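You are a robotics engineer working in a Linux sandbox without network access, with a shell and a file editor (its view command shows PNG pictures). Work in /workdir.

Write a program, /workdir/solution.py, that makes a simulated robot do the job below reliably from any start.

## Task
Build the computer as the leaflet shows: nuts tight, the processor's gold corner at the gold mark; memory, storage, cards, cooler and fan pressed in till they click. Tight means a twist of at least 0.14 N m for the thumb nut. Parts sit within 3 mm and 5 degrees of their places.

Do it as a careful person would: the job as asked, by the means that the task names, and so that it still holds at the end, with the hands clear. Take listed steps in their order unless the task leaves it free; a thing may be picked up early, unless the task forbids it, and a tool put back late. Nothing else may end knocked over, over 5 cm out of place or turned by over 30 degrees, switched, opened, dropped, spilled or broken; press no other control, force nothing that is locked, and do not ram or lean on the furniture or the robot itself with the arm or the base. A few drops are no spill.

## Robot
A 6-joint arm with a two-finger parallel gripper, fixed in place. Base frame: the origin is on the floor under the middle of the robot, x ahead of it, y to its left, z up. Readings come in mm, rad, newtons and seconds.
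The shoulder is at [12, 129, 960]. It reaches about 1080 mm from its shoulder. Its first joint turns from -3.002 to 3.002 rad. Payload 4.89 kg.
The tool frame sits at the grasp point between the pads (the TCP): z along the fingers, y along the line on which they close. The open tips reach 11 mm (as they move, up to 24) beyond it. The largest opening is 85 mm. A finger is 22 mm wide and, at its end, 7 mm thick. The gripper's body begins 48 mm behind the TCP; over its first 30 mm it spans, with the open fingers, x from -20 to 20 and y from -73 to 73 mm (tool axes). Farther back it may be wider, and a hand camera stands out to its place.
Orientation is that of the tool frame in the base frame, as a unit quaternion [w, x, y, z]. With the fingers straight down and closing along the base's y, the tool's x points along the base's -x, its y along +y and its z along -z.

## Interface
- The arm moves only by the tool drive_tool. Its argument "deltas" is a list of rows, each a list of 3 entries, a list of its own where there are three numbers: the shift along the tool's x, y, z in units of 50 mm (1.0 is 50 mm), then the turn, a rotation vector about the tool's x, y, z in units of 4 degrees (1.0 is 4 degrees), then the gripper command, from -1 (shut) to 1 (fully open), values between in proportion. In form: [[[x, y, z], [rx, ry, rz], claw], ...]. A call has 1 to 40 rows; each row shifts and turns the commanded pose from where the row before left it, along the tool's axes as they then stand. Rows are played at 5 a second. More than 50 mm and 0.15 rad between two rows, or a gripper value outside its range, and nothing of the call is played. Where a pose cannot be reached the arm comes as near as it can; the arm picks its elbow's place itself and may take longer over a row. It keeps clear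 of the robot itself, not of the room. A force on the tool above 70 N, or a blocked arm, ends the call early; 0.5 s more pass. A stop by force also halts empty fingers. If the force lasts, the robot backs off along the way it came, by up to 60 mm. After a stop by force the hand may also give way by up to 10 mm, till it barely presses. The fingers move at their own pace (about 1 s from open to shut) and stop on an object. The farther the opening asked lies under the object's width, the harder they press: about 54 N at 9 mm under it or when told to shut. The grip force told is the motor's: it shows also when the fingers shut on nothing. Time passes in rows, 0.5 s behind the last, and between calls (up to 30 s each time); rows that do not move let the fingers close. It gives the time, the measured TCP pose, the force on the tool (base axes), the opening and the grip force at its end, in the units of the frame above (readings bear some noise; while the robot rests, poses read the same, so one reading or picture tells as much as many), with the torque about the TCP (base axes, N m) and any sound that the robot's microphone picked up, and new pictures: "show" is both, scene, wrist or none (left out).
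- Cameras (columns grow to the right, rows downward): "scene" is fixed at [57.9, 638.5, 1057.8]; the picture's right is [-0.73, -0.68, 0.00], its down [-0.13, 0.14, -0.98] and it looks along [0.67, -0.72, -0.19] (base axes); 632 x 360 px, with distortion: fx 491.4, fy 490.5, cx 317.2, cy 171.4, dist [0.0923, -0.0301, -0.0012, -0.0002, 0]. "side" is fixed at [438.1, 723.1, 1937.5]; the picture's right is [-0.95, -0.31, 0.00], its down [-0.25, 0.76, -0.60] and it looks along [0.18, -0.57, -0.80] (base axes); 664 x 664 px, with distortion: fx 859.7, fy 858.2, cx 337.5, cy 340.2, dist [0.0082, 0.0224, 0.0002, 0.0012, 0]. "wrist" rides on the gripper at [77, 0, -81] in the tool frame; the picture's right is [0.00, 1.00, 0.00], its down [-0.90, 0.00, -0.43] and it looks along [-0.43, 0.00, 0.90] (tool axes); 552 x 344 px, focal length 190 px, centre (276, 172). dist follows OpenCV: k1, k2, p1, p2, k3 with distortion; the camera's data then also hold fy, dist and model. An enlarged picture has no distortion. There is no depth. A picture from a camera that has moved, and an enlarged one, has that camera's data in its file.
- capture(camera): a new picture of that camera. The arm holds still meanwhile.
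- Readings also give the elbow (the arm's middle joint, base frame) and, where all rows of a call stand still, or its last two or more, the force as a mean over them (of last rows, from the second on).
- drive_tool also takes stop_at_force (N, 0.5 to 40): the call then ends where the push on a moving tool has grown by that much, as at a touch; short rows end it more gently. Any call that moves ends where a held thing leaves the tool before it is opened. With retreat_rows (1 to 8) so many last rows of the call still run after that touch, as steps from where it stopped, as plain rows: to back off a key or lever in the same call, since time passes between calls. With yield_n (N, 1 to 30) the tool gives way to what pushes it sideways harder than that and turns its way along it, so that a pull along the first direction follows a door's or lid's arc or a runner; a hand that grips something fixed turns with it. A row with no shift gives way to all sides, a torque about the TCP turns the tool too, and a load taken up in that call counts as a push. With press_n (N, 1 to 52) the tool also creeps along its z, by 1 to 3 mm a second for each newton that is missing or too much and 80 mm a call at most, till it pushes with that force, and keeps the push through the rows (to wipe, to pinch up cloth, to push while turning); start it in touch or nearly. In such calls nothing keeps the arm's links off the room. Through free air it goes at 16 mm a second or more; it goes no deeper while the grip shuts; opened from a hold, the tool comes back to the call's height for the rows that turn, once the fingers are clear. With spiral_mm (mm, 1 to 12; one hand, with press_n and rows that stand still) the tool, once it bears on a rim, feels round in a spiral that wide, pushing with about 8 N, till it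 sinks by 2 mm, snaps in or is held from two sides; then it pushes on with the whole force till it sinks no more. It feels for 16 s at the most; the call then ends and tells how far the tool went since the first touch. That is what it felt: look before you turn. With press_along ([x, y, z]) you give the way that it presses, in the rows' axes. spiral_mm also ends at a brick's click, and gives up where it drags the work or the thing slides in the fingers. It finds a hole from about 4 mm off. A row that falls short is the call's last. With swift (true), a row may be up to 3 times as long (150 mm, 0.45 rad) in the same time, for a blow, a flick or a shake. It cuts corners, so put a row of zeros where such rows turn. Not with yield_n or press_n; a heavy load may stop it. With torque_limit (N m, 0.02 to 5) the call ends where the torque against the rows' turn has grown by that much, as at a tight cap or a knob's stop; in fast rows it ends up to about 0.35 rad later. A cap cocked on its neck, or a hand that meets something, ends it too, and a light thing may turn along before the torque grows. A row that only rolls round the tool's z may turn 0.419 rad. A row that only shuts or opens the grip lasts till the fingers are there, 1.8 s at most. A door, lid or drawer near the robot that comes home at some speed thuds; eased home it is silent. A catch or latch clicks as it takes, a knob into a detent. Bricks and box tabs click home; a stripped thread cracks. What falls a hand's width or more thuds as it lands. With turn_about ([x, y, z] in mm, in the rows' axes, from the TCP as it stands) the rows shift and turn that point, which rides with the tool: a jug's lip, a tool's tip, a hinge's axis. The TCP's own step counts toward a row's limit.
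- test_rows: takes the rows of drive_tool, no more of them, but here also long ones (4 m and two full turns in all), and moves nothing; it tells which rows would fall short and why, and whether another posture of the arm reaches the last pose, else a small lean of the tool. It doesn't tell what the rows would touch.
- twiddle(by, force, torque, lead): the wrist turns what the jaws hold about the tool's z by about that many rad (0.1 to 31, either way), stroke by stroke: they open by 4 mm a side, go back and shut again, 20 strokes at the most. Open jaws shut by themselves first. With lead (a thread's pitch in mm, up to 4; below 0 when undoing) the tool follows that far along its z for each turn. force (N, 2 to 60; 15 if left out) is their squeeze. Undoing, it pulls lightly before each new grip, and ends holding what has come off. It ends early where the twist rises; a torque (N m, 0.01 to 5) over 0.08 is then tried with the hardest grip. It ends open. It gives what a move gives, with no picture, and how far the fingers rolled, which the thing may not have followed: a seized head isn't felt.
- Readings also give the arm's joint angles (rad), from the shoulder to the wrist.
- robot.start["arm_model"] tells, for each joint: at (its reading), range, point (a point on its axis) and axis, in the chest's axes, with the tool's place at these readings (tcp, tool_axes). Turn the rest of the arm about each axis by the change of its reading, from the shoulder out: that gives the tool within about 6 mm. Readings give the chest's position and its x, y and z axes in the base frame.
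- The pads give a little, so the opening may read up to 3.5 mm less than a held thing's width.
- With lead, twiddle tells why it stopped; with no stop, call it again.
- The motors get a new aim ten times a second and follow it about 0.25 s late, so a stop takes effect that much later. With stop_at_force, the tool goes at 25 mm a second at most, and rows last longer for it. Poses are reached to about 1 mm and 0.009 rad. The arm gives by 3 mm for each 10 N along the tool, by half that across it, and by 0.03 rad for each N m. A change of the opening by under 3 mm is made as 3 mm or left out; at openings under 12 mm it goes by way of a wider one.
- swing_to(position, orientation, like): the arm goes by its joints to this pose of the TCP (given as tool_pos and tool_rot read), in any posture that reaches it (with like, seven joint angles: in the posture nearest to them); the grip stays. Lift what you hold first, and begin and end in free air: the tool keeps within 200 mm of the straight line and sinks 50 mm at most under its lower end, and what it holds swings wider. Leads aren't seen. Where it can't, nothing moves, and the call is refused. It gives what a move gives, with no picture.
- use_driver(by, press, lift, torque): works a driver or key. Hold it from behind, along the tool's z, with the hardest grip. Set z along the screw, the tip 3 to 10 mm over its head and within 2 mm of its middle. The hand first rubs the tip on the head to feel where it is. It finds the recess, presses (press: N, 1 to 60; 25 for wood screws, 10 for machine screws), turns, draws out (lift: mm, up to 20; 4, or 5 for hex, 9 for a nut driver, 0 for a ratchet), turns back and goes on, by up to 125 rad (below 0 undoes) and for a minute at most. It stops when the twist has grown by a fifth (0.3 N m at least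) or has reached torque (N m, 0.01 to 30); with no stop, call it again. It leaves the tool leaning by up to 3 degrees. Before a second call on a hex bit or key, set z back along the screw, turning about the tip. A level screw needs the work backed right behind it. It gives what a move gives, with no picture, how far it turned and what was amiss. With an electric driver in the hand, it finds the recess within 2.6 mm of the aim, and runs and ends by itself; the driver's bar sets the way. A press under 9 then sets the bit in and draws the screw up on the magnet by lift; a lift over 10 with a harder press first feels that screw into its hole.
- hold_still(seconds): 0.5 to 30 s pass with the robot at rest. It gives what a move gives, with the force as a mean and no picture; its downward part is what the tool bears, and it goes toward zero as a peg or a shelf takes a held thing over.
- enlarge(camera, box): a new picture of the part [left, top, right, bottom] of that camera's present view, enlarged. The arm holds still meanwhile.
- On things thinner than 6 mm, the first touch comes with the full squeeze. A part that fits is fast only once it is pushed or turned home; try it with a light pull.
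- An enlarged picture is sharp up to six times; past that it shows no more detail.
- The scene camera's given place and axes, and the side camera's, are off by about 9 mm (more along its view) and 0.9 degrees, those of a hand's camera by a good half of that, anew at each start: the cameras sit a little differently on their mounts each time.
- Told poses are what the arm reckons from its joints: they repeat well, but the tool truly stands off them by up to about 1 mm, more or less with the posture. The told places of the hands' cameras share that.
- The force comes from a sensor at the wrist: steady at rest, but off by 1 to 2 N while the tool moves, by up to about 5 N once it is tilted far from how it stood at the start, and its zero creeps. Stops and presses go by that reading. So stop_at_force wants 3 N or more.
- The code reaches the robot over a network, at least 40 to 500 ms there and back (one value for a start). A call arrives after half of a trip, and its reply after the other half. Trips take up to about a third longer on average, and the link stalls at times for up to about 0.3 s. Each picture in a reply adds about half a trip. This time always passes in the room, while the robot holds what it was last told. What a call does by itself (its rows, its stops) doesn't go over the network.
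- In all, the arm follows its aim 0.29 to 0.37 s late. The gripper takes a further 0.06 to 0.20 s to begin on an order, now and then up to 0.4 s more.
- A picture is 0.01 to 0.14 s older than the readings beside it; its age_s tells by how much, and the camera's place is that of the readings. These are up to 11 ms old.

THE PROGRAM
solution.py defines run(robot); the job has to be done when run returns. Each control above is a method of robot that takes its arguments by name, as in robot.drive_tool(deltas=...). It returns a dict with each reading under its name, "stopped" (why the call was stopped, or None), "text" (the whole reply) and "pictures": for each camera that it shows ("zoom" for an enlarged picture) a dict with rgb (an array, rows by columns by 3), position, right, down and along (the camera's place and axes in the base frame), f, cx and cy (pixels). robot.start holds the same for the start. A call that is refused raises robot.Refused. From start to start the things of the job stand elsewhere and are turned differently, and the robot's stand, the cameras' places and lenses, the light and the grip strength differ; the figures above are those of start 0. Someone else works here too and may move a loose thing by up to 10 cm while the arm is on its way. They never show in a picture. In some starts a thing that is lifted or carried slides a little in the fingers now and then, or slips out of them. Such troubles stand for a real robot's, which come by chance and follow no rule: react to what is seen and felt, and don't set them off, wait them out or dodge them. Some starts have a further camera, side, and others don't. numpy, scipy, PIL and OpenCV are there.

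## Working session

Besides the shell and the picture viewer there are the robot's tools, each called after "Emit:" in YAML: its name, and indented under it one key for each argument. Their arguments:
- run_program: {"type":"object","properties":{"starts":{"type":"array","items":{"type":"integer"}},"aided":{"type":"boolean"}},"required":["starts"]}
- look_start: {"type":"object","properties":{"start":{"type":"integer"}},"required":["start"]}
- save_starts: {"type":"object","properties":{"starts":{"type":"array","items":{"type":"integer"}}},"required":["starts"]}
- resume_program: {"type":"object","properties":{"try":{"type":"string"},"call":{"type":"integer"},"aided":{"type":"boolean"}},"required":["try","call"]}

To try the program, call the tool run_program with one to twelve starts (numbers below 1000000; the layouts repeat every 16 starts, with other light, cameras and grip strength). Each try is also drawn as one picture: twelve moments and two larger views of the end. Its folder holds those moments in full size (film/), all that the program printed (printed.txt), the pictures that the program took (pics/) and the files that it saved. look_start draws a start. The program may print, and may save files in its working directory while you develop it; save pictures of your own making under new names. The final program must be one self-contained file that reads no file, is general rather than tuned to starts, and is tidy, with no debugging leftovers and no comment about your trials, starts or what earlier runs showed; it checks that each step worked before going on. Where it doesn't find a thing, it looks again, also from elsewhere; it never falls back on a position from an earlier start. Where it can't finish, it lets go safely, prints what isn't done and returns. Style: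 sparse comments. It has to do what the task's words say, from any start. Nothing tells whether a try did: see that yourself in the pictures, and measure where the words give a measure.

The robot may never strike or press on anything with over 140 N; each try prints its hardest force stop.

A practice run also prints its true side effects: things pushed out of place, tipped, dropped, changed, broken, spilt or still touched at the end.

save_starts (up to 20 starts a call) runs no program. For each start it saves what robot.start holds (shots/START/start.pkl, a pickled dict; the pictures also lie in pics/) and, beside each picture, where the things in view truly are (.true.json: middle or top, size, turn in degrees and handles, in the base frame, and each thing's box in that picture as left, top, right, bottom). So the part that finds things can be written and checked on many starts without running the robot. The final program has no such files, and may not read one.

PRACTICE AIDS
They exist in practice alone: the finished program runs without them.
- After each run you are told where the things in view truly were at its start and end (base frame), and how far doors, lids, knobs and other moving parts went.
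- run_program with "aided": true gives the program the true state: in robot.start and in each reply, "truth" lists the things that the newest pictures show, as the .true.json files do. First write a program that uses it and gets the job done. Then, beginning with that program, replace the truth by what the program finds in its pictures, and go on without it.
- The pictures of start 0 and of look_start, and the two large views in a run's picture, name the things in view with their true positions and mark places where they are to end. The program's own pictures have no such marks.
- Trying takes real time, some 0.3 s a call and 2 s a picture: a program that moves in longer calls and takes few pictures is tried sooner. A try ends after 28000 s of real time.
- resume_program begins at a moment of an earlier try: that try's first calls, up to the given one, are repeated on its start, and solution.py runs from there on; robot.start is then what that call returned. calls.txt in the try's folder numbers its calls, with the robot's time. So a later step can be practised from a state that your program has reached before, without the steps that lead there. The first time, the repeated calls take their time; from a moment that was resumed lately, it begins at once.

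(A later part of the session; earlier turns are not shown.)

```bash
cd /workdir && wc -l src/*.py && cat src/a_base.py src/d_arm.py
```

```text
    91 src/a_base.py
   395 src/b_vision.py
   246 src/c_parts.py
   313 src/d_arm.py
   229 src/e_bench.py
   204 src/f_grips.py
   425 src/g_hands.py
   357 src/h_job.py
    63 src/z_dev.py
  2323 total
"""Builds the computer of the leaflet. Lengths are in mm, angles in rad, poses are 4x4 matrices."""
import copy
import functools

import cv2
import numpy as np
from scipy.spatial.transform import Rotation

X, Y, Z = np.eye(3)
DEG = np.pi / 180


class Failed(Exception):
    """A step that could not be done."""


class Lost(Failed):
    """The held part has left the jaws."""


def unit(v):
    return v / np.linalg.norm(v, axis=-1, keepdims=True)


def cross(a, b):
    return np.array([a[1] * b[2] - a[2] * b[1], a[2] * b[0] - a[0] * b[2], a[0] * b[1] - a[1] * b[0]])


def pose(p=(0, 0, 0), rotation=None):
    T = np.eye(4)
    T[:3, 3] = p
    if rotation is not None:
        T[:3, :3] = rotation
    return T


def shift(x=0.0, y=0.0, z=0.0):
    return pose((x, y, z))


def turn(axis, angle=1.0):
    return pose(rotation=Rotation.from_rotvec(np.asarray(axis, float) * angle).as_matrix())


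def flat(x, y, z, yaw):
    return shift(x, y, z) @ turn(Z, yaw)


def rigid(T):
    return pose(T[:3, 3], Rotation.from_matrix(T[:3, :3]).as_matrix())


def inv(T):
    return pose(-T[:3, :3].T @ T[:3, 3], T[:3, :3].T)


def apply(T, points):
    return np.asarray(points, float) @ T[:3, :3].T + T[:3, 3]


def nudge(six):
    return pose(six[:3], Rotation.from_rotvec(six[3:]).as_matrix())


def as_six(T):
    return np.r_[T[:3, 3], Rotation.from_matrix(T[:3, :3]).as_rotvec()]


def yaw_of(T):
    return np.arctan2(T[1, 0], T[0, 0])


def wrap(angle, period=2 * np.pi):
    return (angle + period / 2) % period - period / 2


def gap(A, B):
    """Distance and angle between two poses."""
    d = as_six(inv(A) @ B)
    return np.linalg.norm(d[:3]), np.linalg.norm(d[3:])


def raised(T, height):
    return shift(z=height) @ T


def blend(A, B, t):
    rotation = A[:3, :3] @ Rotation.from_rotvec(as_six(inv(A) @ B)[3:] * t).as_matrix()
    return pose(A[:3, 3] * (1 - t) + B[:3, 3] * t, rotation)


# ---------------------------------------------------------------- the arm

CAMERA = pose((77.1, 0, -81.7), [[0, -0.90288, -0.42989], [1, 0, 0], [0, -0.42989, 0.90288]])
DOWN = pose(rotation=np.diag([-1.0, 1, -1]))
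SHOULDER = np.array([60.0, 0, 960])
UPPER_ARM, FOREARM, WRIST_SIDE, WRIST_AHEAD, WRIST_TO_TCP = 425.0, 392.0, 134.0, 100.0, 242.0
UPPER_ARM_SIDE, PEDESTAL_ROOM = 138.0, 335.0
HAND_SPOTS = np.array([(0, 0, -170), (0, 0, -120), (0, 0, -70), (85, 0, -100)])
FOREARM_ROOM = np.array([123, 123, 123, 85])
FULL_OPEN = 85.0
GIVE = 0.15


def hand(yaw, tilt=0.0):
    """The tool's turn with the camera looking toward yaw and the fingers leaning that way by tilt."""
    return turn(Z, yaw) @ turn(Y, -tilt) @ DOWN


def bearing(point):
    return np.arctan2(point[1] - SHOULDER[1], point[0] - SHOULDER[0])


def tip_reach(width):
    return np.interp(width, (0, 15, 25, 40, 55, 70, 85.3), (24.3, 24.6, 24.3, 23.0, 20.4, 16.5, 11.1))


@functools.lru_cache(None)
def hand_shape(width):
    s, half, tip = Shape(), width / 2, tip_reach(width)
    bent = 0.8 * (1 - width / FULL_OPEN)
    knuckle = 37 + 31.5 * np.cos(bent) + 4 * np.sin(bent), -93 + 31.5 * np.sin(bent) - 4 * np.cos(bent)
    link = np.linspace((half + 33, tip - 52), knuckle, 4)
    solids = [(6, 0, 7.3, 38, 0), (9.3, 0, 7.3, 38, 1.7), (11, 0, 7.3, 38, 5), (7.5, 7, 14.5, 42, 6),
              (14, 1, 20, 50, 37), (19.5, 1, 33, 52, 42)]
    solids += [(19.5, 1, max(a[0], b[0]) - half, tip - b[1] + 6, tip - a[1]) for a, b in zip(link, link[1:])]
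    for x, inner, outer, back, front in solids:
        for side in (-1, 1):
            s.solid(-x, x, *sorted((side * (half + inner), side * (half + outer))), tip - back, tip - front)
    s.solid(-20, 20, -half - 1, half + 1, -100, -48)
    s.solid(-39, 39, -28, 28, -290, -88).solid(-28, 28, -42, 42, -290, -70)
    return s.solid(-57, -28, -25, 25, -135, -80)


CAMERA_BODY = Shape().solid(63, 102, -17, 17, -123, -77).solid(30, 70, -8, 8, -138, -105)


def posture(T):
    """Joint angles, spare reach, and the points along the arm for a tool pose; None if out of reach."""
    z = T[:3, 2]
    wrist = T[:3, 3] - WRIST_TO_TCP * z - SHOULDER
    radius = np.hypot(*wrist[:2])
    if radius < 2 * WRIST_SIDE:
        return None
    pan = np.arctan2(wrist[1], wrist[0]) - np.arcsin(WRIST_SIDE / radius)
    out, left = np.array([np.cos(pan), np.sin(pan), 0]), np.array([-np.sin(pan), np.cos(pan), 0])
    if abs(z @ left) > 0.93:
        return None
    ahead = unit(cross(z, left))
    inner = wrist - WRIST_AHEAD * ahead - WRIST_SIDE * left
    span = np.linalg.norm(inner)
    spare = UPPER_ARM + FOREARM - span
    if spare < 1 or span < 200 or (inner[2] < -50 and inner @ out < PEDESTAL_ROOM):
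        return None
    bend = np.arccos((span ** 2 - UPPER_ARM ** 2 - FOREARM ** 2) / (2 * UPPER_ARM * FOREARM))
    lift = np.arctan2(inner @ out, inner[2]) - np.arctan2(FOREARM * np.sin(bend), UPPER_ARM + FOREARM * np.cos(bend))
    pitch = lift + bend + np.arctan2(ahead[2], ahead @ out)
    roll = np.arctan2(T[:3, 1] @ ahead, T[:3, 1] @ cross(ahead, z))
    if not -1.0 < pitch < 4.65:
        return None
    elbow = UPPER_ARM * (np.sin(lift) * out + np.cos(lift) * Z)
    spots, forearm = apply(T, HAND_SPOTS) - SHOULDER - elbow, (inner - elbow) / FOREARM
    if np.any(np.linalg.norm(spots - np.clip(spots @ forearm, 0, FOREARM)[:, None] * forearm, axis=1) < FOREARM_ROOM):
        return None
    joints = np.array([pan, lift, bend, pitch, np.arccos(z @ left), roll])
    points = [UPPER_ARM_SIDE * left, elbow + UPPER_ARM_SIDE * left, elbow, inner, inner + WRIST_SIDE * left, wrist]
    return joints, spare, SHOULDER + np.array(points)


def tool_pose(joints):
    pan, lift, bend, pitch, swing, roll = joints
    out, left = np.array([np.cos(pan), np.sin(pan), 0]), np.array([-np.sin(pan), np.cos(pan), 0])
    upper, fore = (np.sin(a) * out + np.cos(a) * Z for a in (lift, lift + bend))
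    ahead = np.cos(pitch - lift - bend) * out + np.sin(pitch - lift - bend) * Z
    z = np.cos(swing) * left + np.sin(swing) * cross(left, ahead)
    y = np.sin(roll) * ahead + np.cos(roll) * cross(ahead, z)
    wrist = SHOULDER + UPPER_ARM * upper + FOREARM * fore + WRIST_SIDE * left + WRIST_AHEAD * ahead
    return pose(wrist + WRIST_TO_TCP * z, np.stack([cross(y, z), y, z], 1))


def between(A, B, step=44.0, angle=0.13):
    """Poses on the straight line from A to B, without A."""
    distance, turned = gap(A, B)
    count = max(1, int(np.ceil(max(distance / step, turned / angle))))
    return [blend(A, B, t) for t in np.arange(1, count + 1) / count]


def polyline(*poses, step=44.0, angle=0.13):
    return [T for A, B in zip(poses, poses[1:]) if not np.allclose(A, B) for T in between(A, B, step, angle)]


def sweep(A, B, step):
    """Poses from A to B with all joints turning evenly."""
    a, b = posture(A)[0], posture(B)[0]
    coarse = [tool_pose(a + t * (b - a)) for t in np.linspace(0, 1, 7)]
    count = 1 + int(6 * max(np.max(np.divide(gap(P, Q), (step, 0.12))) for P, Q in zip(coarse, coarse[1:])))
    return [tool_pose(a + t * (b - a)) for t in np.arange(1, count + 1) / count]


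def followable(path):
    """Whether the arm reaches all these poses without unwinding its wrist on the way."""
    postures = [posture(T) for T in path]
    if any(found is None for found in postures):
        return False
    rolls = np.array([found[0][5] for found in postures])
    return np.abs(rolls).max() < 3.03 and np.abs(np.diff(rolls)).max(initial=0) < 1


def lifted(T, height=0.0, least=0):
    """T raised by height, and drawn in toward the robot by least; then moved in, out or up as its reach needs."""
    inward = -unit((T[:3, 3] - SHOULDER) * (1, 1, 0))
    for more in range(0, 300, 4):
        for way in (inward, Z, -inward):
            up = shift(*(inward * least + way * more + Z * height)) @ T
            found = posture(up)
            if found is not None and found[1] >= 3:
                return up
    raise Failed('a place is out of reach')


def hand_boxes(T, width):
    return np.concatenate([hand_shape(round(width)).boxes(T), CAMERA_BODY.boxes(T)])


def robot_boxes(T, width):
    points = (posture(T) or posture(lifted(T)))[2]
    links = []
    for a, b, radius in zip(points, points[1:], (50, 50, 32, 30, 30)):
        along = unit(b - a)
        across = unit(cross(along, (0.1, 0.2, 1)))
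        halves = np.linalg.norm(b - a) / 2 + 30, 11, 11
        links.append([(a + b) / 2, along, across, cross(along, across), halves, (radius,) * 3])
    return np.concatenate([hand_boxes(T, width), links])


def robot_screens(T, width):
    return [(Shape().solid(*np.outer(box[4] + box[5] + 1, (-1, 1)).ravel()), pose(box[0], box[1:4].T))
            for box in robot_boxes(T, width)]


def lowest(boxes):
    return (boxes[:, 0, 2] - np.abs(boxes[:, 1:4, 2] * boxes[:, 4]).sum(1) - boxes[:, 5, 2]).min()


def clearance(A, B, most=30.0):
    """A lower bound of the distance from the boxes A to the unrounded boxes B, negative where they overlap."""
    offset = B[None, :, 0] - A[:, None, 0]
    outside = np.maximum(np.abs(np.einsum('abk,bjk->abj', offset, B[:, 1:4])) - B[:, 4], 0)
    i, j = np.nonzero(np.linalg.norm(outside, axis=2) < most + np.linalg.norm(A[:, 4] + A[:, 5], axis=1)[:, None])
    if not len(i):
        return most
    a, b = A[i, 1:4], B[j, 1:4]
    crossed = np.cross(a[:, :, None], b[:, None]).reshape(-1, 9, 3)
    axes = np.concatenate([a, b, crossed / (np.linalg.norm(crossed, axis=2, keepdims=True) + 1e-9)], 1)
    spans = np.concatenate([a * A[i, 4, :, None], b * B[j, 4, :, None]], 1)
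    apart = np.abs(axes @ offset[i, j, :, None])[..., 0] - np.abs(axes @ spans.transpose(0, 2, 1)).sum(2)
    return min(most, (np.where(np.abs(axes).sum(2) > 0.5, apart, -np.inf).max(1) - A[i, 5, 0]).min())


class Camera:
    """A camera's lens as told, and the corrections found for its place (mount) and its colour cast (white)."""

    def __init__(self, name, picture):
        self.name, self.told, self.size = name, camera_pose(picture), np.array(picture['rgb'].shape[1::-1], float)
        self.f, self.centre = picture['f'], np.array([picture['cx'], picture['cy']])
        self.distortion = picture.get('dist', (0, 0))[:2]
        self.mount, self.white = np.eye(4), np.ones(3)

    def frame(self, told, points, margin, most):
        """The zoom and the middle of a picture that holds these points with a margin around them."""
        local = apply(inv(told @ self.mount), points)
        depth = np.maximum(local[:, 2:], 20)
        slope = local[:, :2] / depth
        spread = np.minimum((slope ** 2).sum(1, keepdims=True), 1)
        uv = self.f * slope * (1 + self.distortion[0] * spread + self.distortion[1] * spread ** 2) + self.centre
        border = self.f * margin / depth
        low, high = np.maximum((uv - border).min(0), 0), np.minimum((uv + border).max(0), self.size)
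        return min(most, *(self.size / np.maximum(high - low, 1))), (low + high) / 2

    def balance(self, views):
        white = np.median([view.rgb[::4, ::4] for view in views], axis=(0, 1, 2))
        self.white[:] = white / white.mean()


class Arm:
    """Tracks the commanded pose (aim) beside the measured one (at), and counts the catches heard to hold."""

    def __init__(self, robot):
        self.robot = robot
        pictures = robot.start['pictures']
        pictures = {**pictures, **LENSES}  # dev
        self.wrist, self.scene = Camera('wrist', pictures['wrist']), Camera('scene', pictures['scene'])
        self.caught, self.settled, self.least_width = 0, 1, 0
        self.read(robot.start)
        self.aim, self.opening = self.at.copy(), FULL_OPEN

    def read(self, reply):
        w, x, y, z = reply['tool_rot']
        self.at = pose(reply['tool_pos'], Rotation.from_quat([x, y, z, w]).as_matrix())
        self.width, self.text, self.stopped = reply['width'], reply['text'], reply['stopped']
        self.force, self.torque = np.array(reply.get('mean force', reply['ft_force'])), np.array(reply['wrist_torque'])
        self.grip_force = reply['grip_force']  # dev
        self.listen(reply)

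    def listen(self, reply):
        for line in reply['text'].splitlines():
            if line.startswith('heard'):
                self.caught += line.count('snap') - line.count('pop')

    def play(self, path, **options):
        """Drives through the poses; False if something stopped it."""
        for first in range(0, len(path), 40):
            part = [self.aim] + path[first:first + 40]
            steps = [as_six(inv(A) @ B) for A, B in zip(part, part[1:])]
            claw = float(np.clip(2 * self.opening / FULL_OPEN - 1, -1, 1))
            rows = [[(s[:3] / 50).tolist(), (s[3:] / (4 * DEG)).tolist(), claw] for s in steps]
            try:
                self.read(self.robot.drive_tool(deltas=rows, **options))
            except self.robot.Refused as refusal:
                raise Failed(f'a move was refused: {refusal}') from None
            log('play', self, part, options)  # dev
            self.aim = part[-1]
            short = bool(self.stopped) or 'out of reach' in self.text
            if short or 'press_n' in options:
                self.aim, self.settled = self.at.copy(), 0
            if "on the row's line" in self.text:
                fine = [T for A, B in zip(part, part[1:]) for T in between(A, B, 0.2, 0.002)]
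                self.aim = min(fine, key=lambda T: np.dot(gap(T, self.at), (1, 30)))
            if self.least_width > 0 and (self.width < self.least_width or 'left the tool' in self.text):
                raise Lost('it slipped from the fingers')
            if short:
                return False
        return True

    def line(self, *targets, step=44.0, angle=0.13, rest=0, **options):
        return self.play(polyline(self.aim, *targets, step=step, angle=angle) + [targets[-1]] * rest, **options)

    def glide(self, path, **options):
        """A move through free air that ends at rest. Where it ends tells what the arm truly aims at."""
        goal = path[-1]
        for _ in range(3):
            if not self.play(path + [goal], **options):
                raise Failed('the arm was stopped on its way')
            distance, angle = gap(self.at, goal)
            off = distance > 1.8 or angle > 0.018
            self.settled = 1 if off else min(self.settled + 1, 4)
            self.aim = blend(self.aim, self.at, 1 / self.settled)
            if not off:
                break
            path = between(self.aim, goal)

    def move(self, *targets, step=44.0, **options):
        self.glide(polyline(self.aim, *targets, step=step) or [self.aim], **options)

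    def push(self, force, rows, sideways=(0, 0, 0), **options):
        """Pushes straight down till the wrist reads that force, and meanwhile shifts sideways."""
        path = [shift(*np.multiply(sideways, (k + 1) / rows)) @ self.aim for k in range(rows)]
        self.play(path, press_n=float(np.clip(force, 1, 52)), press_along=(-self.aim[2, :3]).tolist(), **options)

    def press(self, force, idle):
        """Brings the downward push to that force and gives way to side loads; idle is the reading in free air."""
        more, along = idle[2] + force - self.force[2], self.aim[:3, 2]
        side = (self.force - idle) * (1, 1, 0)
        side *= min(1, np.linalg.norm(side) / 4)
        self.push(idle[2] + force, 2 + int(abs(more) / 6), GIVE * (side - more * along[2] * along * (1, 1, 0)))

    def moment(self, point, idle):
        """The moment about a point of what loads the tool; idle is the force and the torque read without it."""
        return self.torque - idle[1] + cross(self.at[:3, 3] - point, self.force - idle[0]) / 1000

    def ease(self, idle):
        for _ in range(3):
            if self.force[2] > max(1, idle[2] + 1) + 2.5:
                self.press(1, idle)

    def grip(self, opening):
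        self.opening = float(np.clip(opening, 0, FULL_OPEN))
        self.play([self.aim] * 2)

    def shoot(self, camera, zoom, at):
        half = camera.size / 2 / max(zoom, 1.01)
        at = np.clip(at, half, camera.size - half)
        reply = self.robot.enlarge(camera=camera.name, box=np.r_[at - half, at + half].tolist())
        self.listen(reply)
        return reply['pictures']['zoom']

    def look(self, zoom=1.0, at=(0, 0)):
        """A picture from the hand's camera, enlarged about a pixel."""
        screens = [(hand_shape(round(self.width)), self.at)]
        view = View(self.shoot(self.wrist, zoom, at), self.at, screens, self.wrist.mount, self.wrist.white)
        log('look', self, view)  # dev
        return view

    def look_at(self, points, margin=8.0):
        return self.look(*self.wrist.frame(self.at @ CAMERA, points, margin, 5))

    def watch(self, points, margin):
        """A picture of these points from the fixed camera, with a mount of its own."""
        picture = self.shoot(self.scene, *self.scene.frame(self.scene.told, points, margin, 6))
        view = View(picture, self.at, robot_screens(self.at, self.width), self.scene.mount.copy(), self.scene.white)
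        log('look', self, view, True)  # dev
        return view
```

```bash
cd /workdir && cat src/c_parts.py src/f_grips.py
```

```text
# ---------------------------------------------------------------- the parts

STUDS = [(-99, -94), (99, -94), (99, 94), (-99, 94)]
TRAY_HEIGHT, STUD_TOP, SPACER_HEIGHT, BOARD_TOP, PAD_HEIGHT = 10.0, 27.5, 14.0, 1.6, 12.0
BAY, DRIVE_SLOT = (152.5, 0), (207.6, 0)
SOCKET, STORAGE_FRAME, LONG_SLOT, SHORT_SLOT = (-20, 35), (-25, -31.2), (-29.8, -56.3), (-39.9, -97.3)
MEMORY_SLOTS = [(50.3, 25.8), (75.3, 25.8)]
RACK_SLOTS = {'memory stick 1': (0, -68, 64, 0.9, 7), 'memory stick 2': (0, -28, 64, 0.9, 7),
              'network card': (-65, 18, 20, 1, 16), 'graphics card': (-15, 73, 42, 1, 7),
              'drive': (40, 18, 50, 3.7, 15)}
RACK_PLACES = {name: (x, y, 0) for name, (x, y, *_) in RACK_SLOTS.items()}


def tray_shape():
    s = Shape(3).rect(-117.5, 226.6, -113, 113, 0).solid(-117.5, 226.6, -113, 113, -TRAY_HEIGHT, 0)
    for x, y in STUDS:
        s.rod(x, y, 1, STUD_TOP - 2, 2.4).solid(x - 2, x + 2, y - 2, y + 2, 0, STUD_TOP)
    s.paint(PALE, (-80, 0, 80), (-90, 0, 90), 0).paint(DARK, (202.3, 213), (-40, -15, 15, 40), 18)
    return s.walls(*BAY, 20.7, 75.6, 2.9, 0, 16).walls(*DRIVE_SLOT, 4.1, 50.6, 2.5, 0, 18)


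def rack_shape():
    s = Shape(3).rect(-95, 95, -85, 85, 0).solid(-95, 95, -85, 85, -3, 0).box(-60, 61, 58, 64.3, 0, 10, foot=False)
    for x, y, length, opening, height in RACK_SLOTS.values():
        for side in (-1, 1):
            s.box(x - length, x + length, *sorted((y + side * opening, y + side * (opening + 6))), 0, height, foot=False)
    return s.paint(BLUE, (-85, -40, 0, 40, 85), (-80, -48, -5, 40), 0)


def leaflet_shape():
    s = Shape(6).rect(-210, 210, 0, 310, 0).solid(-215, 215, -2, 325, -6, 0)
    return s.paint(PALE, (-206, 206), (20, 60, 120), 0).paint(PALE, np.linspace(-200, 200, 7), 4, 0)


def board_shape():
    s = Shape().rect(-110, 110, -105, 105, BOARD_TOP).solid(-110, 110, -105, 105, 0, BOARD_TOP)
    for x, y in STUDS:
        s.circle((x, y, BOARD_TOP), 3.1)
    s.box(-109.1, -85.3, -44.7, 54.3, BOARD_TOP, 30.7).box(94.3, 105.4, -30, 30, BOARD_TOP, 15.1)
    s.box(36.3, 66, -92.3, -82.3, BOARD_TOP, 9)
    x, y = SOCKET
    s.box(x - 22.6, x + 22.6, y - 26.9, y + 26.9, BOARD_TOP, 4.2).rect(x - 17.1, x + 17.1, y - 20.6, y + 20.6, 4.7)
    s.rect(x - 5, x + 5, y - 6.1, y + 6.1, 4.7)
    for side in (-1, 1):
        s.box(*sorted((x + 19.3 * side, x + 22 * side)), y - 25.7, y + 25.7, 4.2, 6.6, foot=False)
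        for end in (y - 25.7, y + 23):
            s.box(*sorted((x + 11.3 * side, x + 19.3 * side)), end, end + 2.7, 4.2, 6.6, foot=False)
        post = x + 34 * side
        s.drum(post, y, BOARD_TOP, 15, 4.9).rod(post, y, 15, 24, 2.5).solid(post - 2, post + 2, y - 2, y + 2, 15, 26)
    for k in range(8):
        s.circle((-74, 72 - 11 * k, 9.1), 2.9).solid(-76.3, -71.7, 69.7 - 11 * k, 74.3 - 11 * k, BOARD_TOP, 9.1)
    s.walls(*STORAGE_FRAME, 40.5, 11.5, 2, BOARD_TOP, 4)
    s.walls(*LONG_SLOT, 42.5, 1.3, 2.5, BOARD_TOP, 7.8).walls(*SHORT_SLOT, 10.4, 1.2, 2.4, BOARD_TOP, 7.8)
    for slot in MEMORY_SLOTS:
        s.walls(*slot, 1.1, 64.3, 2.5, BOARD_TOP, 8.1)
    s.paint(GOLD, (x - 11, x + 11), (y - 14, y + 14), 4.7).paint(PALE, 100, (-20, 0, 20), 15.1)
    return s.paint(GREEN, (-70, 30, 90), (-75, -48, 100), BOARD_TOP)


def ring_shape(radius, foot, top, colour):
    s = Shape(1).drum(0, 0, foot, top, radius).circle((0, 0, top), 2.9).solid(-4, 4, -4, 4, 0, top)
    face, side = 0.35 * (radius + 2.9), 0.71 * radius
    return s.paint(colour, (-face, face), (-face, face), top).paint(colour, (-side, side), (-side, side), (7, 11))


def processor_shape():
    s = Shape(1).box(-18.6, 18.6, -22.5, 22.5, 0, 1.2).box(-15.5, 15.5, -18.2, 18.2, 1.2, 4.2)
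    return s.paint(GREEN, (-12, 0, 12), (-20.6, 20.6), 1.2).paint(GOLD, (-13.5, -12), (-16, -14.5), 4.2)


def pad_shape():
    return Shape(1.5).box(-28, 28, -30.2, 30.2, 0, 1.8).paint(BLUE, (-25, 25), (-27, 0, 27), 1.8)


def storage_shape():
    s = Shape(2.5).box(-39.9, 39.9, -10.9, 10.9, 0, 6).paint(COPPER, (-35, -12, 12, 35), (-6, -2, 2, 6), 14)
    for y in range(-10, 11, 4):
        s.box(-39.9, 39.9, y - 1, y + 1, 6, 14, foot=False)
    return s


def memory_shape():
    s = Shape(1.5).box(-66.3, 66.3, -2.8, 2.8, 7, 35.5).box(-50, 50, -3.1, 3.1, 29.5, 36)
    s.paint(PALE, (-40, -20, 20, 40), 0, 36).paint(NAVY, (-58, 58), 0, 35.5).paint(PALE, (-40, 0, 40), (-3.1, 3.1), 33)
    s.paint(NAVY, (-60, -30, 0, 30, 60), (-2.8, 2.8), (12, 24))
    return s.box(-64, 64, -0.7, 0.7, 0, 7)


def cooler_shape():
    s = Shape().box(-20, 20, -22, 22, 0, 5.8).box(-42, 42, -9, 9, 5.8, 8.7).box(-20, 20, -41.4, 41.4, 31.3, 105)
    s.box(20, 48.9, -43, 43, 26.8, 29.8).solid(-11, 11, -20, 20, 8.7, 31.3)
    for side in (-1, 1):
        s.circle((34 * side, 0, 5.8), 3.1).circle((34 * side, 0, 8.7), 3.1)
        s.box(20, 48.9, *sorted((40.5 * side, 43 * side)), 29.8, 64.3, foot=False)
        s.box(46.2, 48.9, *sorted((34.7 * side, 40.5 * side)), 29.8, 64.3, foot=False)
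        s.circle((9, 28.5 * side, 105), 3).circle((-9, 28.5 * side, 105), 3)
    s.paint(COPPER, (-12, 0, 12), (-22, 22), 3).paint(COPPER, (-12, 12), (-14, 14), 0)
    s.paint(COPPER, (-9, 9), (-28.5, 28.5), 105)
    return s.paint(DARK, (27, 42), (-43, 43), (36, 58)).paint(DARK, 35, (-25, 0, 25), (26.8, 29.8))


def fan_shape():
    s = Shape().box(-12.5, 12.5, -39.7, 39.7, -39.7, 39.7)
    s.paint(BROWN, (-12.5, 12.5), (-14, 0, 14), (-14, 0, 14)).paint(PALE, (-12.5, 12.5), (-35, 35), (-35, 35))
    s.paint(PALE, 0, (-25, 25), (-39.7, 39.7)).paint(PALE, 0, (-39.7, 39.7), (-25, 25))
    return s.circle((-12.5, 0, 0), 37.7, Y, Z).circle((12.5, 0, 0), 37.7, Y, Z)


def blades_shape():
    """The fan's leading edges, which show where its top is."""
    s = Shape().solid(-9, 9, -39, 39, -39, 39)
    for k in range(9):
        for face in (UPRIGHT, turn(Y, np.pi)):
            s.line(*apply(face @ turn(X, (10 + 40 * k) * DEG), [(-11, -14, 6.5), (-11, -35, 6.5)]))
    return s


def graphics_shape():
    s = Shape(1.5).box(-50, 85, -0.8, 0.8, 8, 68).box(-44.5, 81.5, -15.5, -0.8, 10, 68).rect(-40, 78, -15.4, -3, 68.2)
    s.paint(COPPER, (-30, 0, 30, 70), -9, 68.2).paint(DARK, (-40, 18, 77), -15.5, (16, 58))
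    return s.box(-52, -50, -17.2, 1.5, 8, 77).box(-42, 42, -0.8, 0.8, 0, 8)


def network_shape():
    s = Shape(1).box(-35, 25, -0.8, 0.8, 8, 58).box(-20, 15, -3.8, -0.8, 25, 53)
    s.paint(RED, (-28, 20), (-0.8, 0.8), (20, 35, 50))
    return s.box(-37, -35, -5.8, 1.8, 8, 70).box(-10, 10, -0.8, 0.8, 0, 8)


def drive_shape():
    s = Shape(1.5).box(-49.8, 49.8, -3.5, 3.5, 0, 69.7)
    for y in (-3.5, 3.5):
        s.loop([(-35.3, y, 24.7), (35.3, y, 24.7), (35.3, y, 61.5), (-35.3, y, 61.5)])
    return s.paint(GOLD, (-25, 0, 25), (-3.5, 3.5), 57).paint(DARK, (-43, 43), (-3.5, 3.5), (30, 60))


def supply_shape():
    s = Shape().box(-19.7, 19.7, -74.8, 74.8, 0, 81.7).paint(DARK, (-12, 12), (-65, -22, 22, 65), 81.7)
    return s.paint(DARK, (-19.7, 19.7), (-65, 65), (15, 70)).paint(DARK, 0, (-74.8, 74.8), (15, 70))


UPRIGHT = np.eye(4)
OVER = turn(X, np.pi)
SIDES = [turn(X, side * 90 * DEG) for side in (-1, 1)]
END = turn(Y, 90 * DEG)
COOLER_SIDES = [turn(Y, -0.045) @ side for side in SIDES]


class Part:
    """A thing on the bench. Rests are the turns in which it can lie. Each sign is a way it may be laid out: its turn,
    the point whose colour (cue) gives it away, and how far that point may be from the patch of colour, whose area
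    lies within bounds. Fold is its symmetry about its own vertical, 0 if it is round. Last is its pose when it went
    missing."""

    def __init__(self, name, shape, fold, rests, cue=None, bounds=None, signs=()):
        self.name, self.shape, self.fold, self.rests = name, shape, fold, rests
        self.cue, self.bounds, self.signs = cue, bounds, signs
        self.kind = name.rstrip(' 1234')
        self.T, self.last, self.fixed, self.racked = None, None, False, False
        self.alike = [turn(Z, a) for a in np.linspace(0, 2 * np.pi, fold or 18, endpoint=False)]
        if self.kind == 'spacer':
            self.alike += [shift(z=SPACER_HEIGHT) @ OVER @ S for S in self.alike]

    @property
    def middle(self):
        return apply(self.T, self.shape.middle)

    @property
    def radius(self):
        return np.linalg.norm(self.shape.corners(UPRIGHT) - self.shape.middle, axis=1).max()

    def yaws(self, rest, count):
        """Evenly spaced turns about the vertical, without those that leave it lying as before."""
        if not self.fold and abs(rest[2, 2]) > 0.99:
            return [0.0]
        twice = any(gap(pose(rotation=(rest @ S)[:3, :3]), turn(Z, np.pi) @ rest)[1] < 0.01 for S in self.alike)
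        return np.arange(count // (1 + twice)) * 2 * np.pi / count

    def forget(self):
        self.T, self.last, self.racked = None, self.last if self.T is None else self.T, False

    def resting(self, rest):
        """The pose in which it lies that way on the origin."""
        x, y, _ = apply(rest, self.shape.middle)
        return shift(-x, -y, -self.shape.corners(rest)[:, 2].min()) @ rest


def make_parts():
    parts = [
        Part('tray', tray_shape(), 1, [], BLACK, (1100, 6000), [(UPRIGHT, (*DRIVE_SLOT, 10), 12)]),
        Part('rack', rack_shape(), 1, [], BLUE, (15000, 60000), [(UPRIGHT, (0, 0, 0), 40)]),
        Part('mainboard', board_shape(), 1, [UPRIGHT], GOLD, (700, 3000), [(UPRIGHT, (*SOCKET, 4.7), 6)]),
        Part('pad', pad_shape(), 2, [], BLUE, (300, 8000), [(UPRIGHT, (0, 0, 2), 14)]),
        Part('processor', processor_shape(), 1, [UPRIGHT, OVER], GOLD, (15, 150), [(UPRIGHT, (-12.5, -15, 4.2), 5)]),
        Part('storage module', storage_shape(), 2, [UPRIGHT, SIDES[0], OVER], COPPER, (900, 5000),
             [(UPRIGHT, (0, 0, 9), 14)]),
        Part('fan', fan_shape(), 2, [END, UPRIGHT, SIDES[0], OVER], BROWN, (400, 8000),
             [(END, (-10, 0, 0), 16), (UPRIGHT, (0, 0, 0), 24)]),
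        Part('power supply', supply_shape(), 2, [UPRIGHT, END, SIDES[0]], BLACK, (3000, 45000),
             [(UPRIGHT, (0, 0, 50), 50)]),
        Part('memory stick 1', memory_shape(), 2, SIDES[:1]),
        Part('memory stick 2', memory_shape(), 2, SIDES[:1]),
        Part('network card', network_shape(), 1, SIDES),
        Part('graphics card', graphics_shape(), 1, SIDES),
        Part('drive', drive_shape(), 2, SIDES[:1])]
    for k in range(1, 5):
        parts += [Part(f'nut {k}', ring_shape(10.4, 5.6, 14.8, RED), 0, [UPRIGHT, END, OVER], RED, (120, 1100),
                       [(UPRIGHT, (0, 0, 9), 8)]),
                  Part(f'spacer {k}', ring_shape(6.4, 0, SPACER_HEIGHT, GOLD), 0, [UPRIGHT, END], GOLD, (40, 600),
                       [(UPRIGHT, (0, 0, 8), 6)])]
    parts.append(Part('cooler', cooler_shape(), 1, [UPRIGHT, *COOLER_SIDES, END, turn(Y, -77 * DEG), OVER], COPPER,
                      (15, 4000), [(side, (0, 0, 10), 22) for side in COOLER_SIDES]
                      + [(UPRIGHT, (9, 28.5, 105), 6), (UPRIGHT, (0, 0, 8), 22)]))
    return {part.name: part for part in parts}


class Seat:
    """Where a part belongs on its base. It meets its guides at depth above that, and is in them below inside.
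    One with a tab goes into a narrow slot along its x. One that has to pass close by its base is held aside till
    then."""

    def __init__(self, name, base, T, depth, inside, clicks=False, tab=False, aside=0.0):
        self.name, self.base, self.T, self.depth, self.inside = name, base, T, depth, inside
        self.clicks, self.tab, self.aside = clicks, tab, aside


def make_seats():
    """In the order of the leaflet."""
    across, board_level = 90 * DEG, SPACER_HEIGHT + BOARD_TOP
    seats = [Seat(f'spacer {k}', 'tray', shift(*stud), STUD_TOP, 3) for k, stud in enumerate(STUDS, 1)]
    seats.append(Seat('mainboard', 'tray', shift(z=SPACER_HEIGHT), STUD_TOP - SPACER_HEIGHT, 3))
    seats += [Seat(f'nut {k}', 'tray', shift(*stud, board_level), STUD_TOP - board_level, 8.5)
              for k, stud in enumerate(STUDS, 1)]
    seats.append(Seat('storage module', 'mainboard', shift(*STORAGE_FRAME, BOARD_TOP), 2.4, 2, clicks=True))
    seats.append(Seat('processor', 'mainboard', shift(*SOCKET, 4.6), 2.0, 1.2))
    seats += [Seat(f'memory stick {k}', 'mainboard', flat(*slot, BOARD_TOP, across), 6.5, 1.5, clicks=True, tab=True)
              for k, slot in enumerate(MEMORY_SLOTS, 1)]
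    return seats + [
        Seat('cooler', 'mainboard', shift(*SOCKET, 8.8), 13.4, 7, clicks=True),
        Seat('fan', 'cooler', shift(33, 0, 69.5), 35.5, 16, clicks=True, aside=6),
        Seat('network card', 'mainboard', shift(*SHORT_SLOT, BOARD_TOP), 6.3, 1.5, clicks=True, tab=True),
        Seat('graphics card', 'mainboard', shift(*LONG_SLOT, BOARD_TOP), 6.3, 3, clicks=True, tab=True),
        Seat('drive', 'tray', flat(*DRIVE_SLOT, 0, across), 18.0, 3, tab=True),
        Seat('power supply', 'tray', shift(*BAY), 16.0, 3)]


# ---------------------------------------------------------------- where to take hold

PAD_DEPTH, TIP_ROOM = 10.0, 0.7
TILTS = (0, 8, -8, 15, -15, 22, -22, 30, -30)
STEEP = TILTS + (38, -38, 45, -45, 52, -52, 60, -60, 68, -68)
STOP_COST, GOOD_ENOUGH = 5.0, 8.0
PAD_SPOTS = [(side * np.interp(back, (0, 1.7, 5), (6, 9.3, 11)), 0, PAD_DEPTH - back)
             for back in np.arange(0.3, 36, 1.5) for side in (-1, 0, 1)]


class Grip:
    """The tool's pose in a part's frame, with the fingers' ends around a point. A grip that feels is taken with the
    fingertips resting on what lies under the part; only one that seats may put the part in its place."""

    def __init__(self, point, rotation, width, gape, cost, feels=False, seats=True):
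        self.point, self.width, self.gape, self.cost, self.feels, self.seats = point, width, gape, cost, feels, seats
        self.pads, self.opening = shift(z=tip_reach(width) - PAD_DEPTH), min(FULL_OPEN, width + gape)
        self.T = shift(*point) @ rotation @ inv(self.pads)
        self.label = (np.round(point).astype(int).tolist(), rotation[:3, 2].round(1).tolist(), 'xyz'[np.abs(rotation[:3, 1]).argmax()])  # dev

    def between_pads(self, hold):
        """The part's pose in the tool's frame, with no other change from this grip than flat pads allow."""
        change = as_six(inv(self.pads) @ hold @ self.T @ self.pads) * (1, 0, 1, 0, 1, 0)
        return self.pads @ nudge(change) @ inv(self.T @ self.pads)

    def girth(self, shape, tool):
        """From where to where along the closing line the shape lies between the pads, with the tool at that pose."""
        near, far = shape.crossings(apply(tool @ self.pads, PAD_SPOTS), tool[:3, 1])
        inside = (near < far) & (np.abs(near + far) < self.opening + 10)
        return near[inside].min(initial=0), far[inside].max(initial=0)


def grips(points, width, gape, yaws=(0,), tilts=TILTS, cost=0.0, feels=False):
    """Grips from above at these points, of which the first is the best."""
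    return [Grip(point, hand(yaw * DEG, tilt * DEG), width, gape,
                 cost + abs(tilt) / 15 + np.linalg.norm(np.subtract(point, points[0])) / 12, feels)
            for point in points for yaw in yaws for tilt in tilts]


def pinches(bounds, axis, gape=8.0, cost=3.0, seats=True):
    """Grips across a box, from all round the closing axis, that keep the fingertips short of its far faces."""
    low, high = np.reshape(bounds, (3, 2)).T
    middle, half, found = (low + high) / 2, (high - low) / 2, []
    for angle in np.radians(np.arange(0, 360, 15)):
        way = (np.cos(angle) * np.roll(axis, 1) + np.sin(angle) * np.roll(axis, 2)).round(6)
        ahead, aside = np.abs(way), np.sqrt(1 - way ** 2)
        tips = np.max([(PAD_DEPTH - back) * ahead + side * aside for back, side in ((0, 6), (1.7, 9.3), (5, 11))], 0)
        point = middle - np.sign(way) * np.maximum(tips + TIP_ROOM - half, 0)
        point -= way * max(0, (half / np.maximum(ahead, 1e-6)).min() - 22)
        feels = bool(np.any((half < tips + 1) & (ahead > 0.2)))
        for y in (axis, -axis):
            rotation = pose(rotation=np.stack([cross(y, way), y, way], 1))
            found.append(Grip(point, rotation, 2 * half @ axis, gape, cost, feels, seats))
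    return found


GRIPS = {
    'spacer': grips([(0, 0, 13)], 12.8, 12) + pinches((-6.4, 6.4, -6.4, 6.4, 0, 14), Y),
    'nut': [grip for tilt in TILTS for grip in grips([(0, 0, 13 + abs(tilt) / 14)], 20.8, 7, tilts=[tilt])]
    + pinches((-10.4, 10.4, -10.4, 10.4, 2, 14.8), Y, seats=False),
    'mainboard': grips([(-97.2, y, 20) for y in (4, -12, 20)], 23.8, 9, (90, -90)),
    'processor': grips([(0, 0, PAD_DEPTH + 1.2 + TIP_ROOM)], 36.4, 4.4, (0, 180), TILTS[:3], feels=True)
    + pinches((-18.6, 18.6, -22.5, 22.5, 0, 4.2), X, 6, 4, False)
    + pinches((-18.6, 18.6, -22.5, 22.5, 0, 4.2), Y, 6, 4, False)
    + [Grip((0, 21.5 * end, 2.1), turn(Z, (1 - end) * np.pi / 2) @ turn(X, np.pi / 2) @ turn(Z, roll), 4.2, 10, 4,
            seats=False) for end in (-1, 1) for roll in (0, np.pi)],
    'storage module': grips([(x, 0, z) for z in (14, 17) for x in (0, 14, -14, 26, -26, 34, -34)], 21.8, 8,
                            tilts=STEEP[:13])
    + grips([(0, 0, 14)], 79.8, 6, (90,), cost=4)
    + [grip for axis in (X, Y, Z) for grip in pinches((-39.9, 39.9, -10.9, 10.9, 0, 14), axis, 6, 4, False)],
    'memory stick': grips([(x, 0, 30) for x in (0, 15, -15, 30, -30, 42, -42)], 6.2, 9, (0,), STEEP)
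    + [grip for x in (0, 30, -30) for grip in pinches((x - 36, x + 36, -3.1, 3.1, 0, 36), Z, 8, 3 + abs(x) / 20, False)],
    'graphics card': grips([(x, -7.3, z) for z in (59, 52) for x in (5, -10, 20, -25, 35, -33)], 16.3, 10, (0, 180), STEEP)
    + pinches((-40, 40, -15.5, 0.8, 0, 68), Z, seats=False) + pinches((43, 81, -15.5, 0.8, 8, 68), Z, 8, 5, False),
    'network card': grips([(x, -1.5, z) for z in (50, 44, 55) for x in (0, -9, 6)], 4.6, 9, (0, 180), STEEP)
    + pinches((-20, 15, -3.8, -0.8, 25, 53), Z, 6, 3, False) + pinches((-20, 15, -3.8, -0.8, 25, 53), X, 6, 3, False)
    + pinches((-20, 15, -3.8, 0.8, 0, 58), Z, 6, 4, False),
    'drive': grips([(x, 0, z) for z in (58, 66) for x in (0, 15, -15, 30, -30)], 7, 10, (0,), STEEP)
    + pinches((-49.8, 49.8, -3.5, 3.5, 0, 69.7), Z, seats=False),
    'power supply': grips([(0, y, 66) for y in (0, 12, -12)], 39.4, 12, (90,), STEEP)
    + pinches((-19.7, 19.7, -74.8, 74.8, 0, 81.7), Z, 4, 4, False)
    + pinches((-19.7, 19.7, -74.8, 74.8, 0, 81.7), X, seats=False),
    'cooler': grips([(0, y, 90) for y in (0, 12, -12, 24, -24)], 40, 12, (90, -90), STEEP)
    + pinches((-20, 20, -41.4, 41.4, 60, 105), X, 8, 4, False) + pinches((-20, 20, -41.4, 41.4, 66, 105), Y, 3, 5, False),
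    'fan': grips([(x, 0, 22) for x in (0, 2, -2)], 79.5, 6, (0,), STEEP)
    + pinches((-12.5, 12.5, -39.7, 39.7, -39.7, 39.7), Y, 6, 4, False)
    + pinches((-12.5, 12.5, -39.7, 39.7, -39.7, 39.7), X, 8, 4, False)}
FINGER_PRESSES = {kind: grips([(0, 0, top + PAD_DEPTH)], 0, 0, (90, -90, 45, -45, 135, -135), STEEP[:13])
                  for kind, top in {'storage module': 14, 'memory stick': 36, 'cooler': 105, 'fan': 39.7,
                                    'network card': 58, 'graphics card': 68}.items()}


def strain(tool, shut, width, rise, obstacles, least_spare=4):
    """How awkward the pose is for the hand, shut or at that width: near the end of its reach, or near other things."""
    spare, roll, back = np.inf, 0.0, tool @ shift(z=-40)
    if tool[2, 2] > 0.1:
        return np.inf
    for T in (raised(tool, rise), tool, back):
        found = posture(T)
        if found is None or found[1] < least_spare or abs(found[0][5]) > 2.85:
            return np.inf
        spare, roll = min(spare, found[1]), max(roll, abs(found[0][5]))
    if clearance(np.r_[robot_boxes(tool, width), hand_boxes(tool, shut)], obstacles, 1) < 0.1:
        return np.inf
    room = clearance(robot_boxes(raised(tool, 5), width), obstacles, 6)
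    if room < 1 or clearance(robot_boxes(back, width), obstacles, 3) < 2:
        return np.inf
    return 0.7 * (6 - room) + 0.1 * max(0, 15 - spare) + 0.2 * roll + 2 * (1 + tool[2, 2])


class Stance:
    """A grip on a part at one of its like poses. Where the arm can't reach a true grip, the jaws may lean by a little;
    the part lines up with them as it is lifted."""

    def __init__(self, grip, T, lean=0.0, shape=None):
        self.grip, self.T, self.lean, self.cost = grip, T, lean, np.inf
        self.offset, self.width = grip.T, grip.width
        if lean:
            axis = unit(cross(grip.T[:3, 1], T[2, :3]))
            self.offset = shift(*grip.point) @ turn(axis, lean) @ shift(*np.negative(grip.point)) @ grip.T
            near, far = grip.girth(shape, self.offset)
            self.offset, self.width = self.offset @ shift(y=(near + far) / 2), far - near
        self.opening = min(FULL_OPEN, self.width + grip.gape)

    def tool(self):
        return self.T @ self.offset


class Place:
    """A pose that a part has or may be given, and the best stance there for each grip. Onward is the cost of the way
    from there to the goal."""

    def __init__(self, part, T, obstacles, rise=20.0, choices=None, onward=0.0):
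        self.part, self.T, self.obstacles, self.rise, self.onward = part, T, obstacles, rise, onward
        self.choices, self.stances = choices, {}

    def leans(self, T, grip):
        """Angles by which the jaws may lean, with their costs."""
        if self.T is not self.part.T or grip.feels or not grip.seats or abs((T @ grip.T)[2, 1]) > 0.7:
            return [(0, 0)]
        most, rate = (31, 0.8) if self.part.racked else (21, 1.0)
        return [(0, 0)] + [(side * a * DEG, 1 + rate * a) for a in range(2, most, 2) for side in (1, -1)]

    def stance(self, grip):
        if grip not in self.stances:
            best, ground = Stance(grip, self.T), self.part.shape.corners(self.T)[:, 2].min()
            for S in self.part.alike if self.choices is None or grip in self.choices else ():
                for lean, extra in self.leans(self.T @ S, grip):
                    if extra < best.cost:
                        stance = Stance(grip, self.T @ S, lean, self.part.shape)
                        width = stance.opening if self.choices is None else min(stance.opening, grip.width + 5)
                        tool = raised(stance.tool(), 1.5 * (grip.feels and self.choices is None))
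                        if tool[2, 3] > ground - 5:
                            spare = 13 if lean and self.part.racked else 4
                            stance.cost = extra + strain(tool, stance.width, width, self.rise, self.obstacles, spare)
                        best = min(best, stance, key=lambda stance: stance.cost)
            self.stances[grip] = best
        return self.stances[grip]


@functools.cache
def usable(part):
    """The grips in which only the pads meet the part, and where they should; the best first."""
    own = part.shape.boxes(UPRIGHT)
    return [grip for grip in sorted(GRIPS[part.kind], key=lambda grip: grip.cost)
            if clearance(hand_boxes(grip.T, grip.opening), own, 1) > 0.5
            and np.ptp(grip.girth(part.shape, grip.T)) < grip.width + 0.5]


def best_leg(start, end, least=np.inf, known=None):
    """The cost of the way from one place by the other to the goal, if under least, and the stances at both.
    The place whose stances are known best is asked first."""
    found = least, None, None
    for grip in usable(start.part):
        cost = grip.cost + end.onward
        for place in (start, end) if known is start else (end, start):
            cost += place.stance(grip).cost if cost < found[0] else 0
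        if cost < found[0]:
            found = cost, start.stance(grip), end.stance(grip)
    return found


def plan(part, goal, obstacles, stops):
    """The cost and both stances of the next leg of a part's way, which may lead by up to three stops."""
    here, targets, places = Place(part, part.T, obstacles, RACK_SLOTS[part.name][4] + 3 if part.racked else 20), [goal], None
    best = best_leg(here, goal) + (True,)
    for _ in range(3):
        if best[0] < GOOD_ENOUGH or (places and best[1] is not None):
            break
        places = places or [(STOP_COST + cost, rest, Place(part, T, obstacles)) for cost, rest, T in stops()]
        reached = {}
        for extra, rest, place in places:
            if extra < best[0] and place not in targets:
                place.onward = extra + min(best_leg(place, target, best[0] - extra)[0] for target in targets)
                if place.onward < best[0]:
                    reached.setdefault(rest, []).append(place)
                    best = min(best, best_leg(here, place, best[0], here) + (False,), key=lambda leg: leg[0])
        targets = [place for alike in reached.values() for place in sorted(alike, key=lambda p: p.onward)[:2]]
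        if not targets:
            break
    say('PLAN', part.name, best[1] and (best[1].grip.label, round(best[1].lean / DEG)), round(best[0], 1), best[3])  # dev
    return best
```

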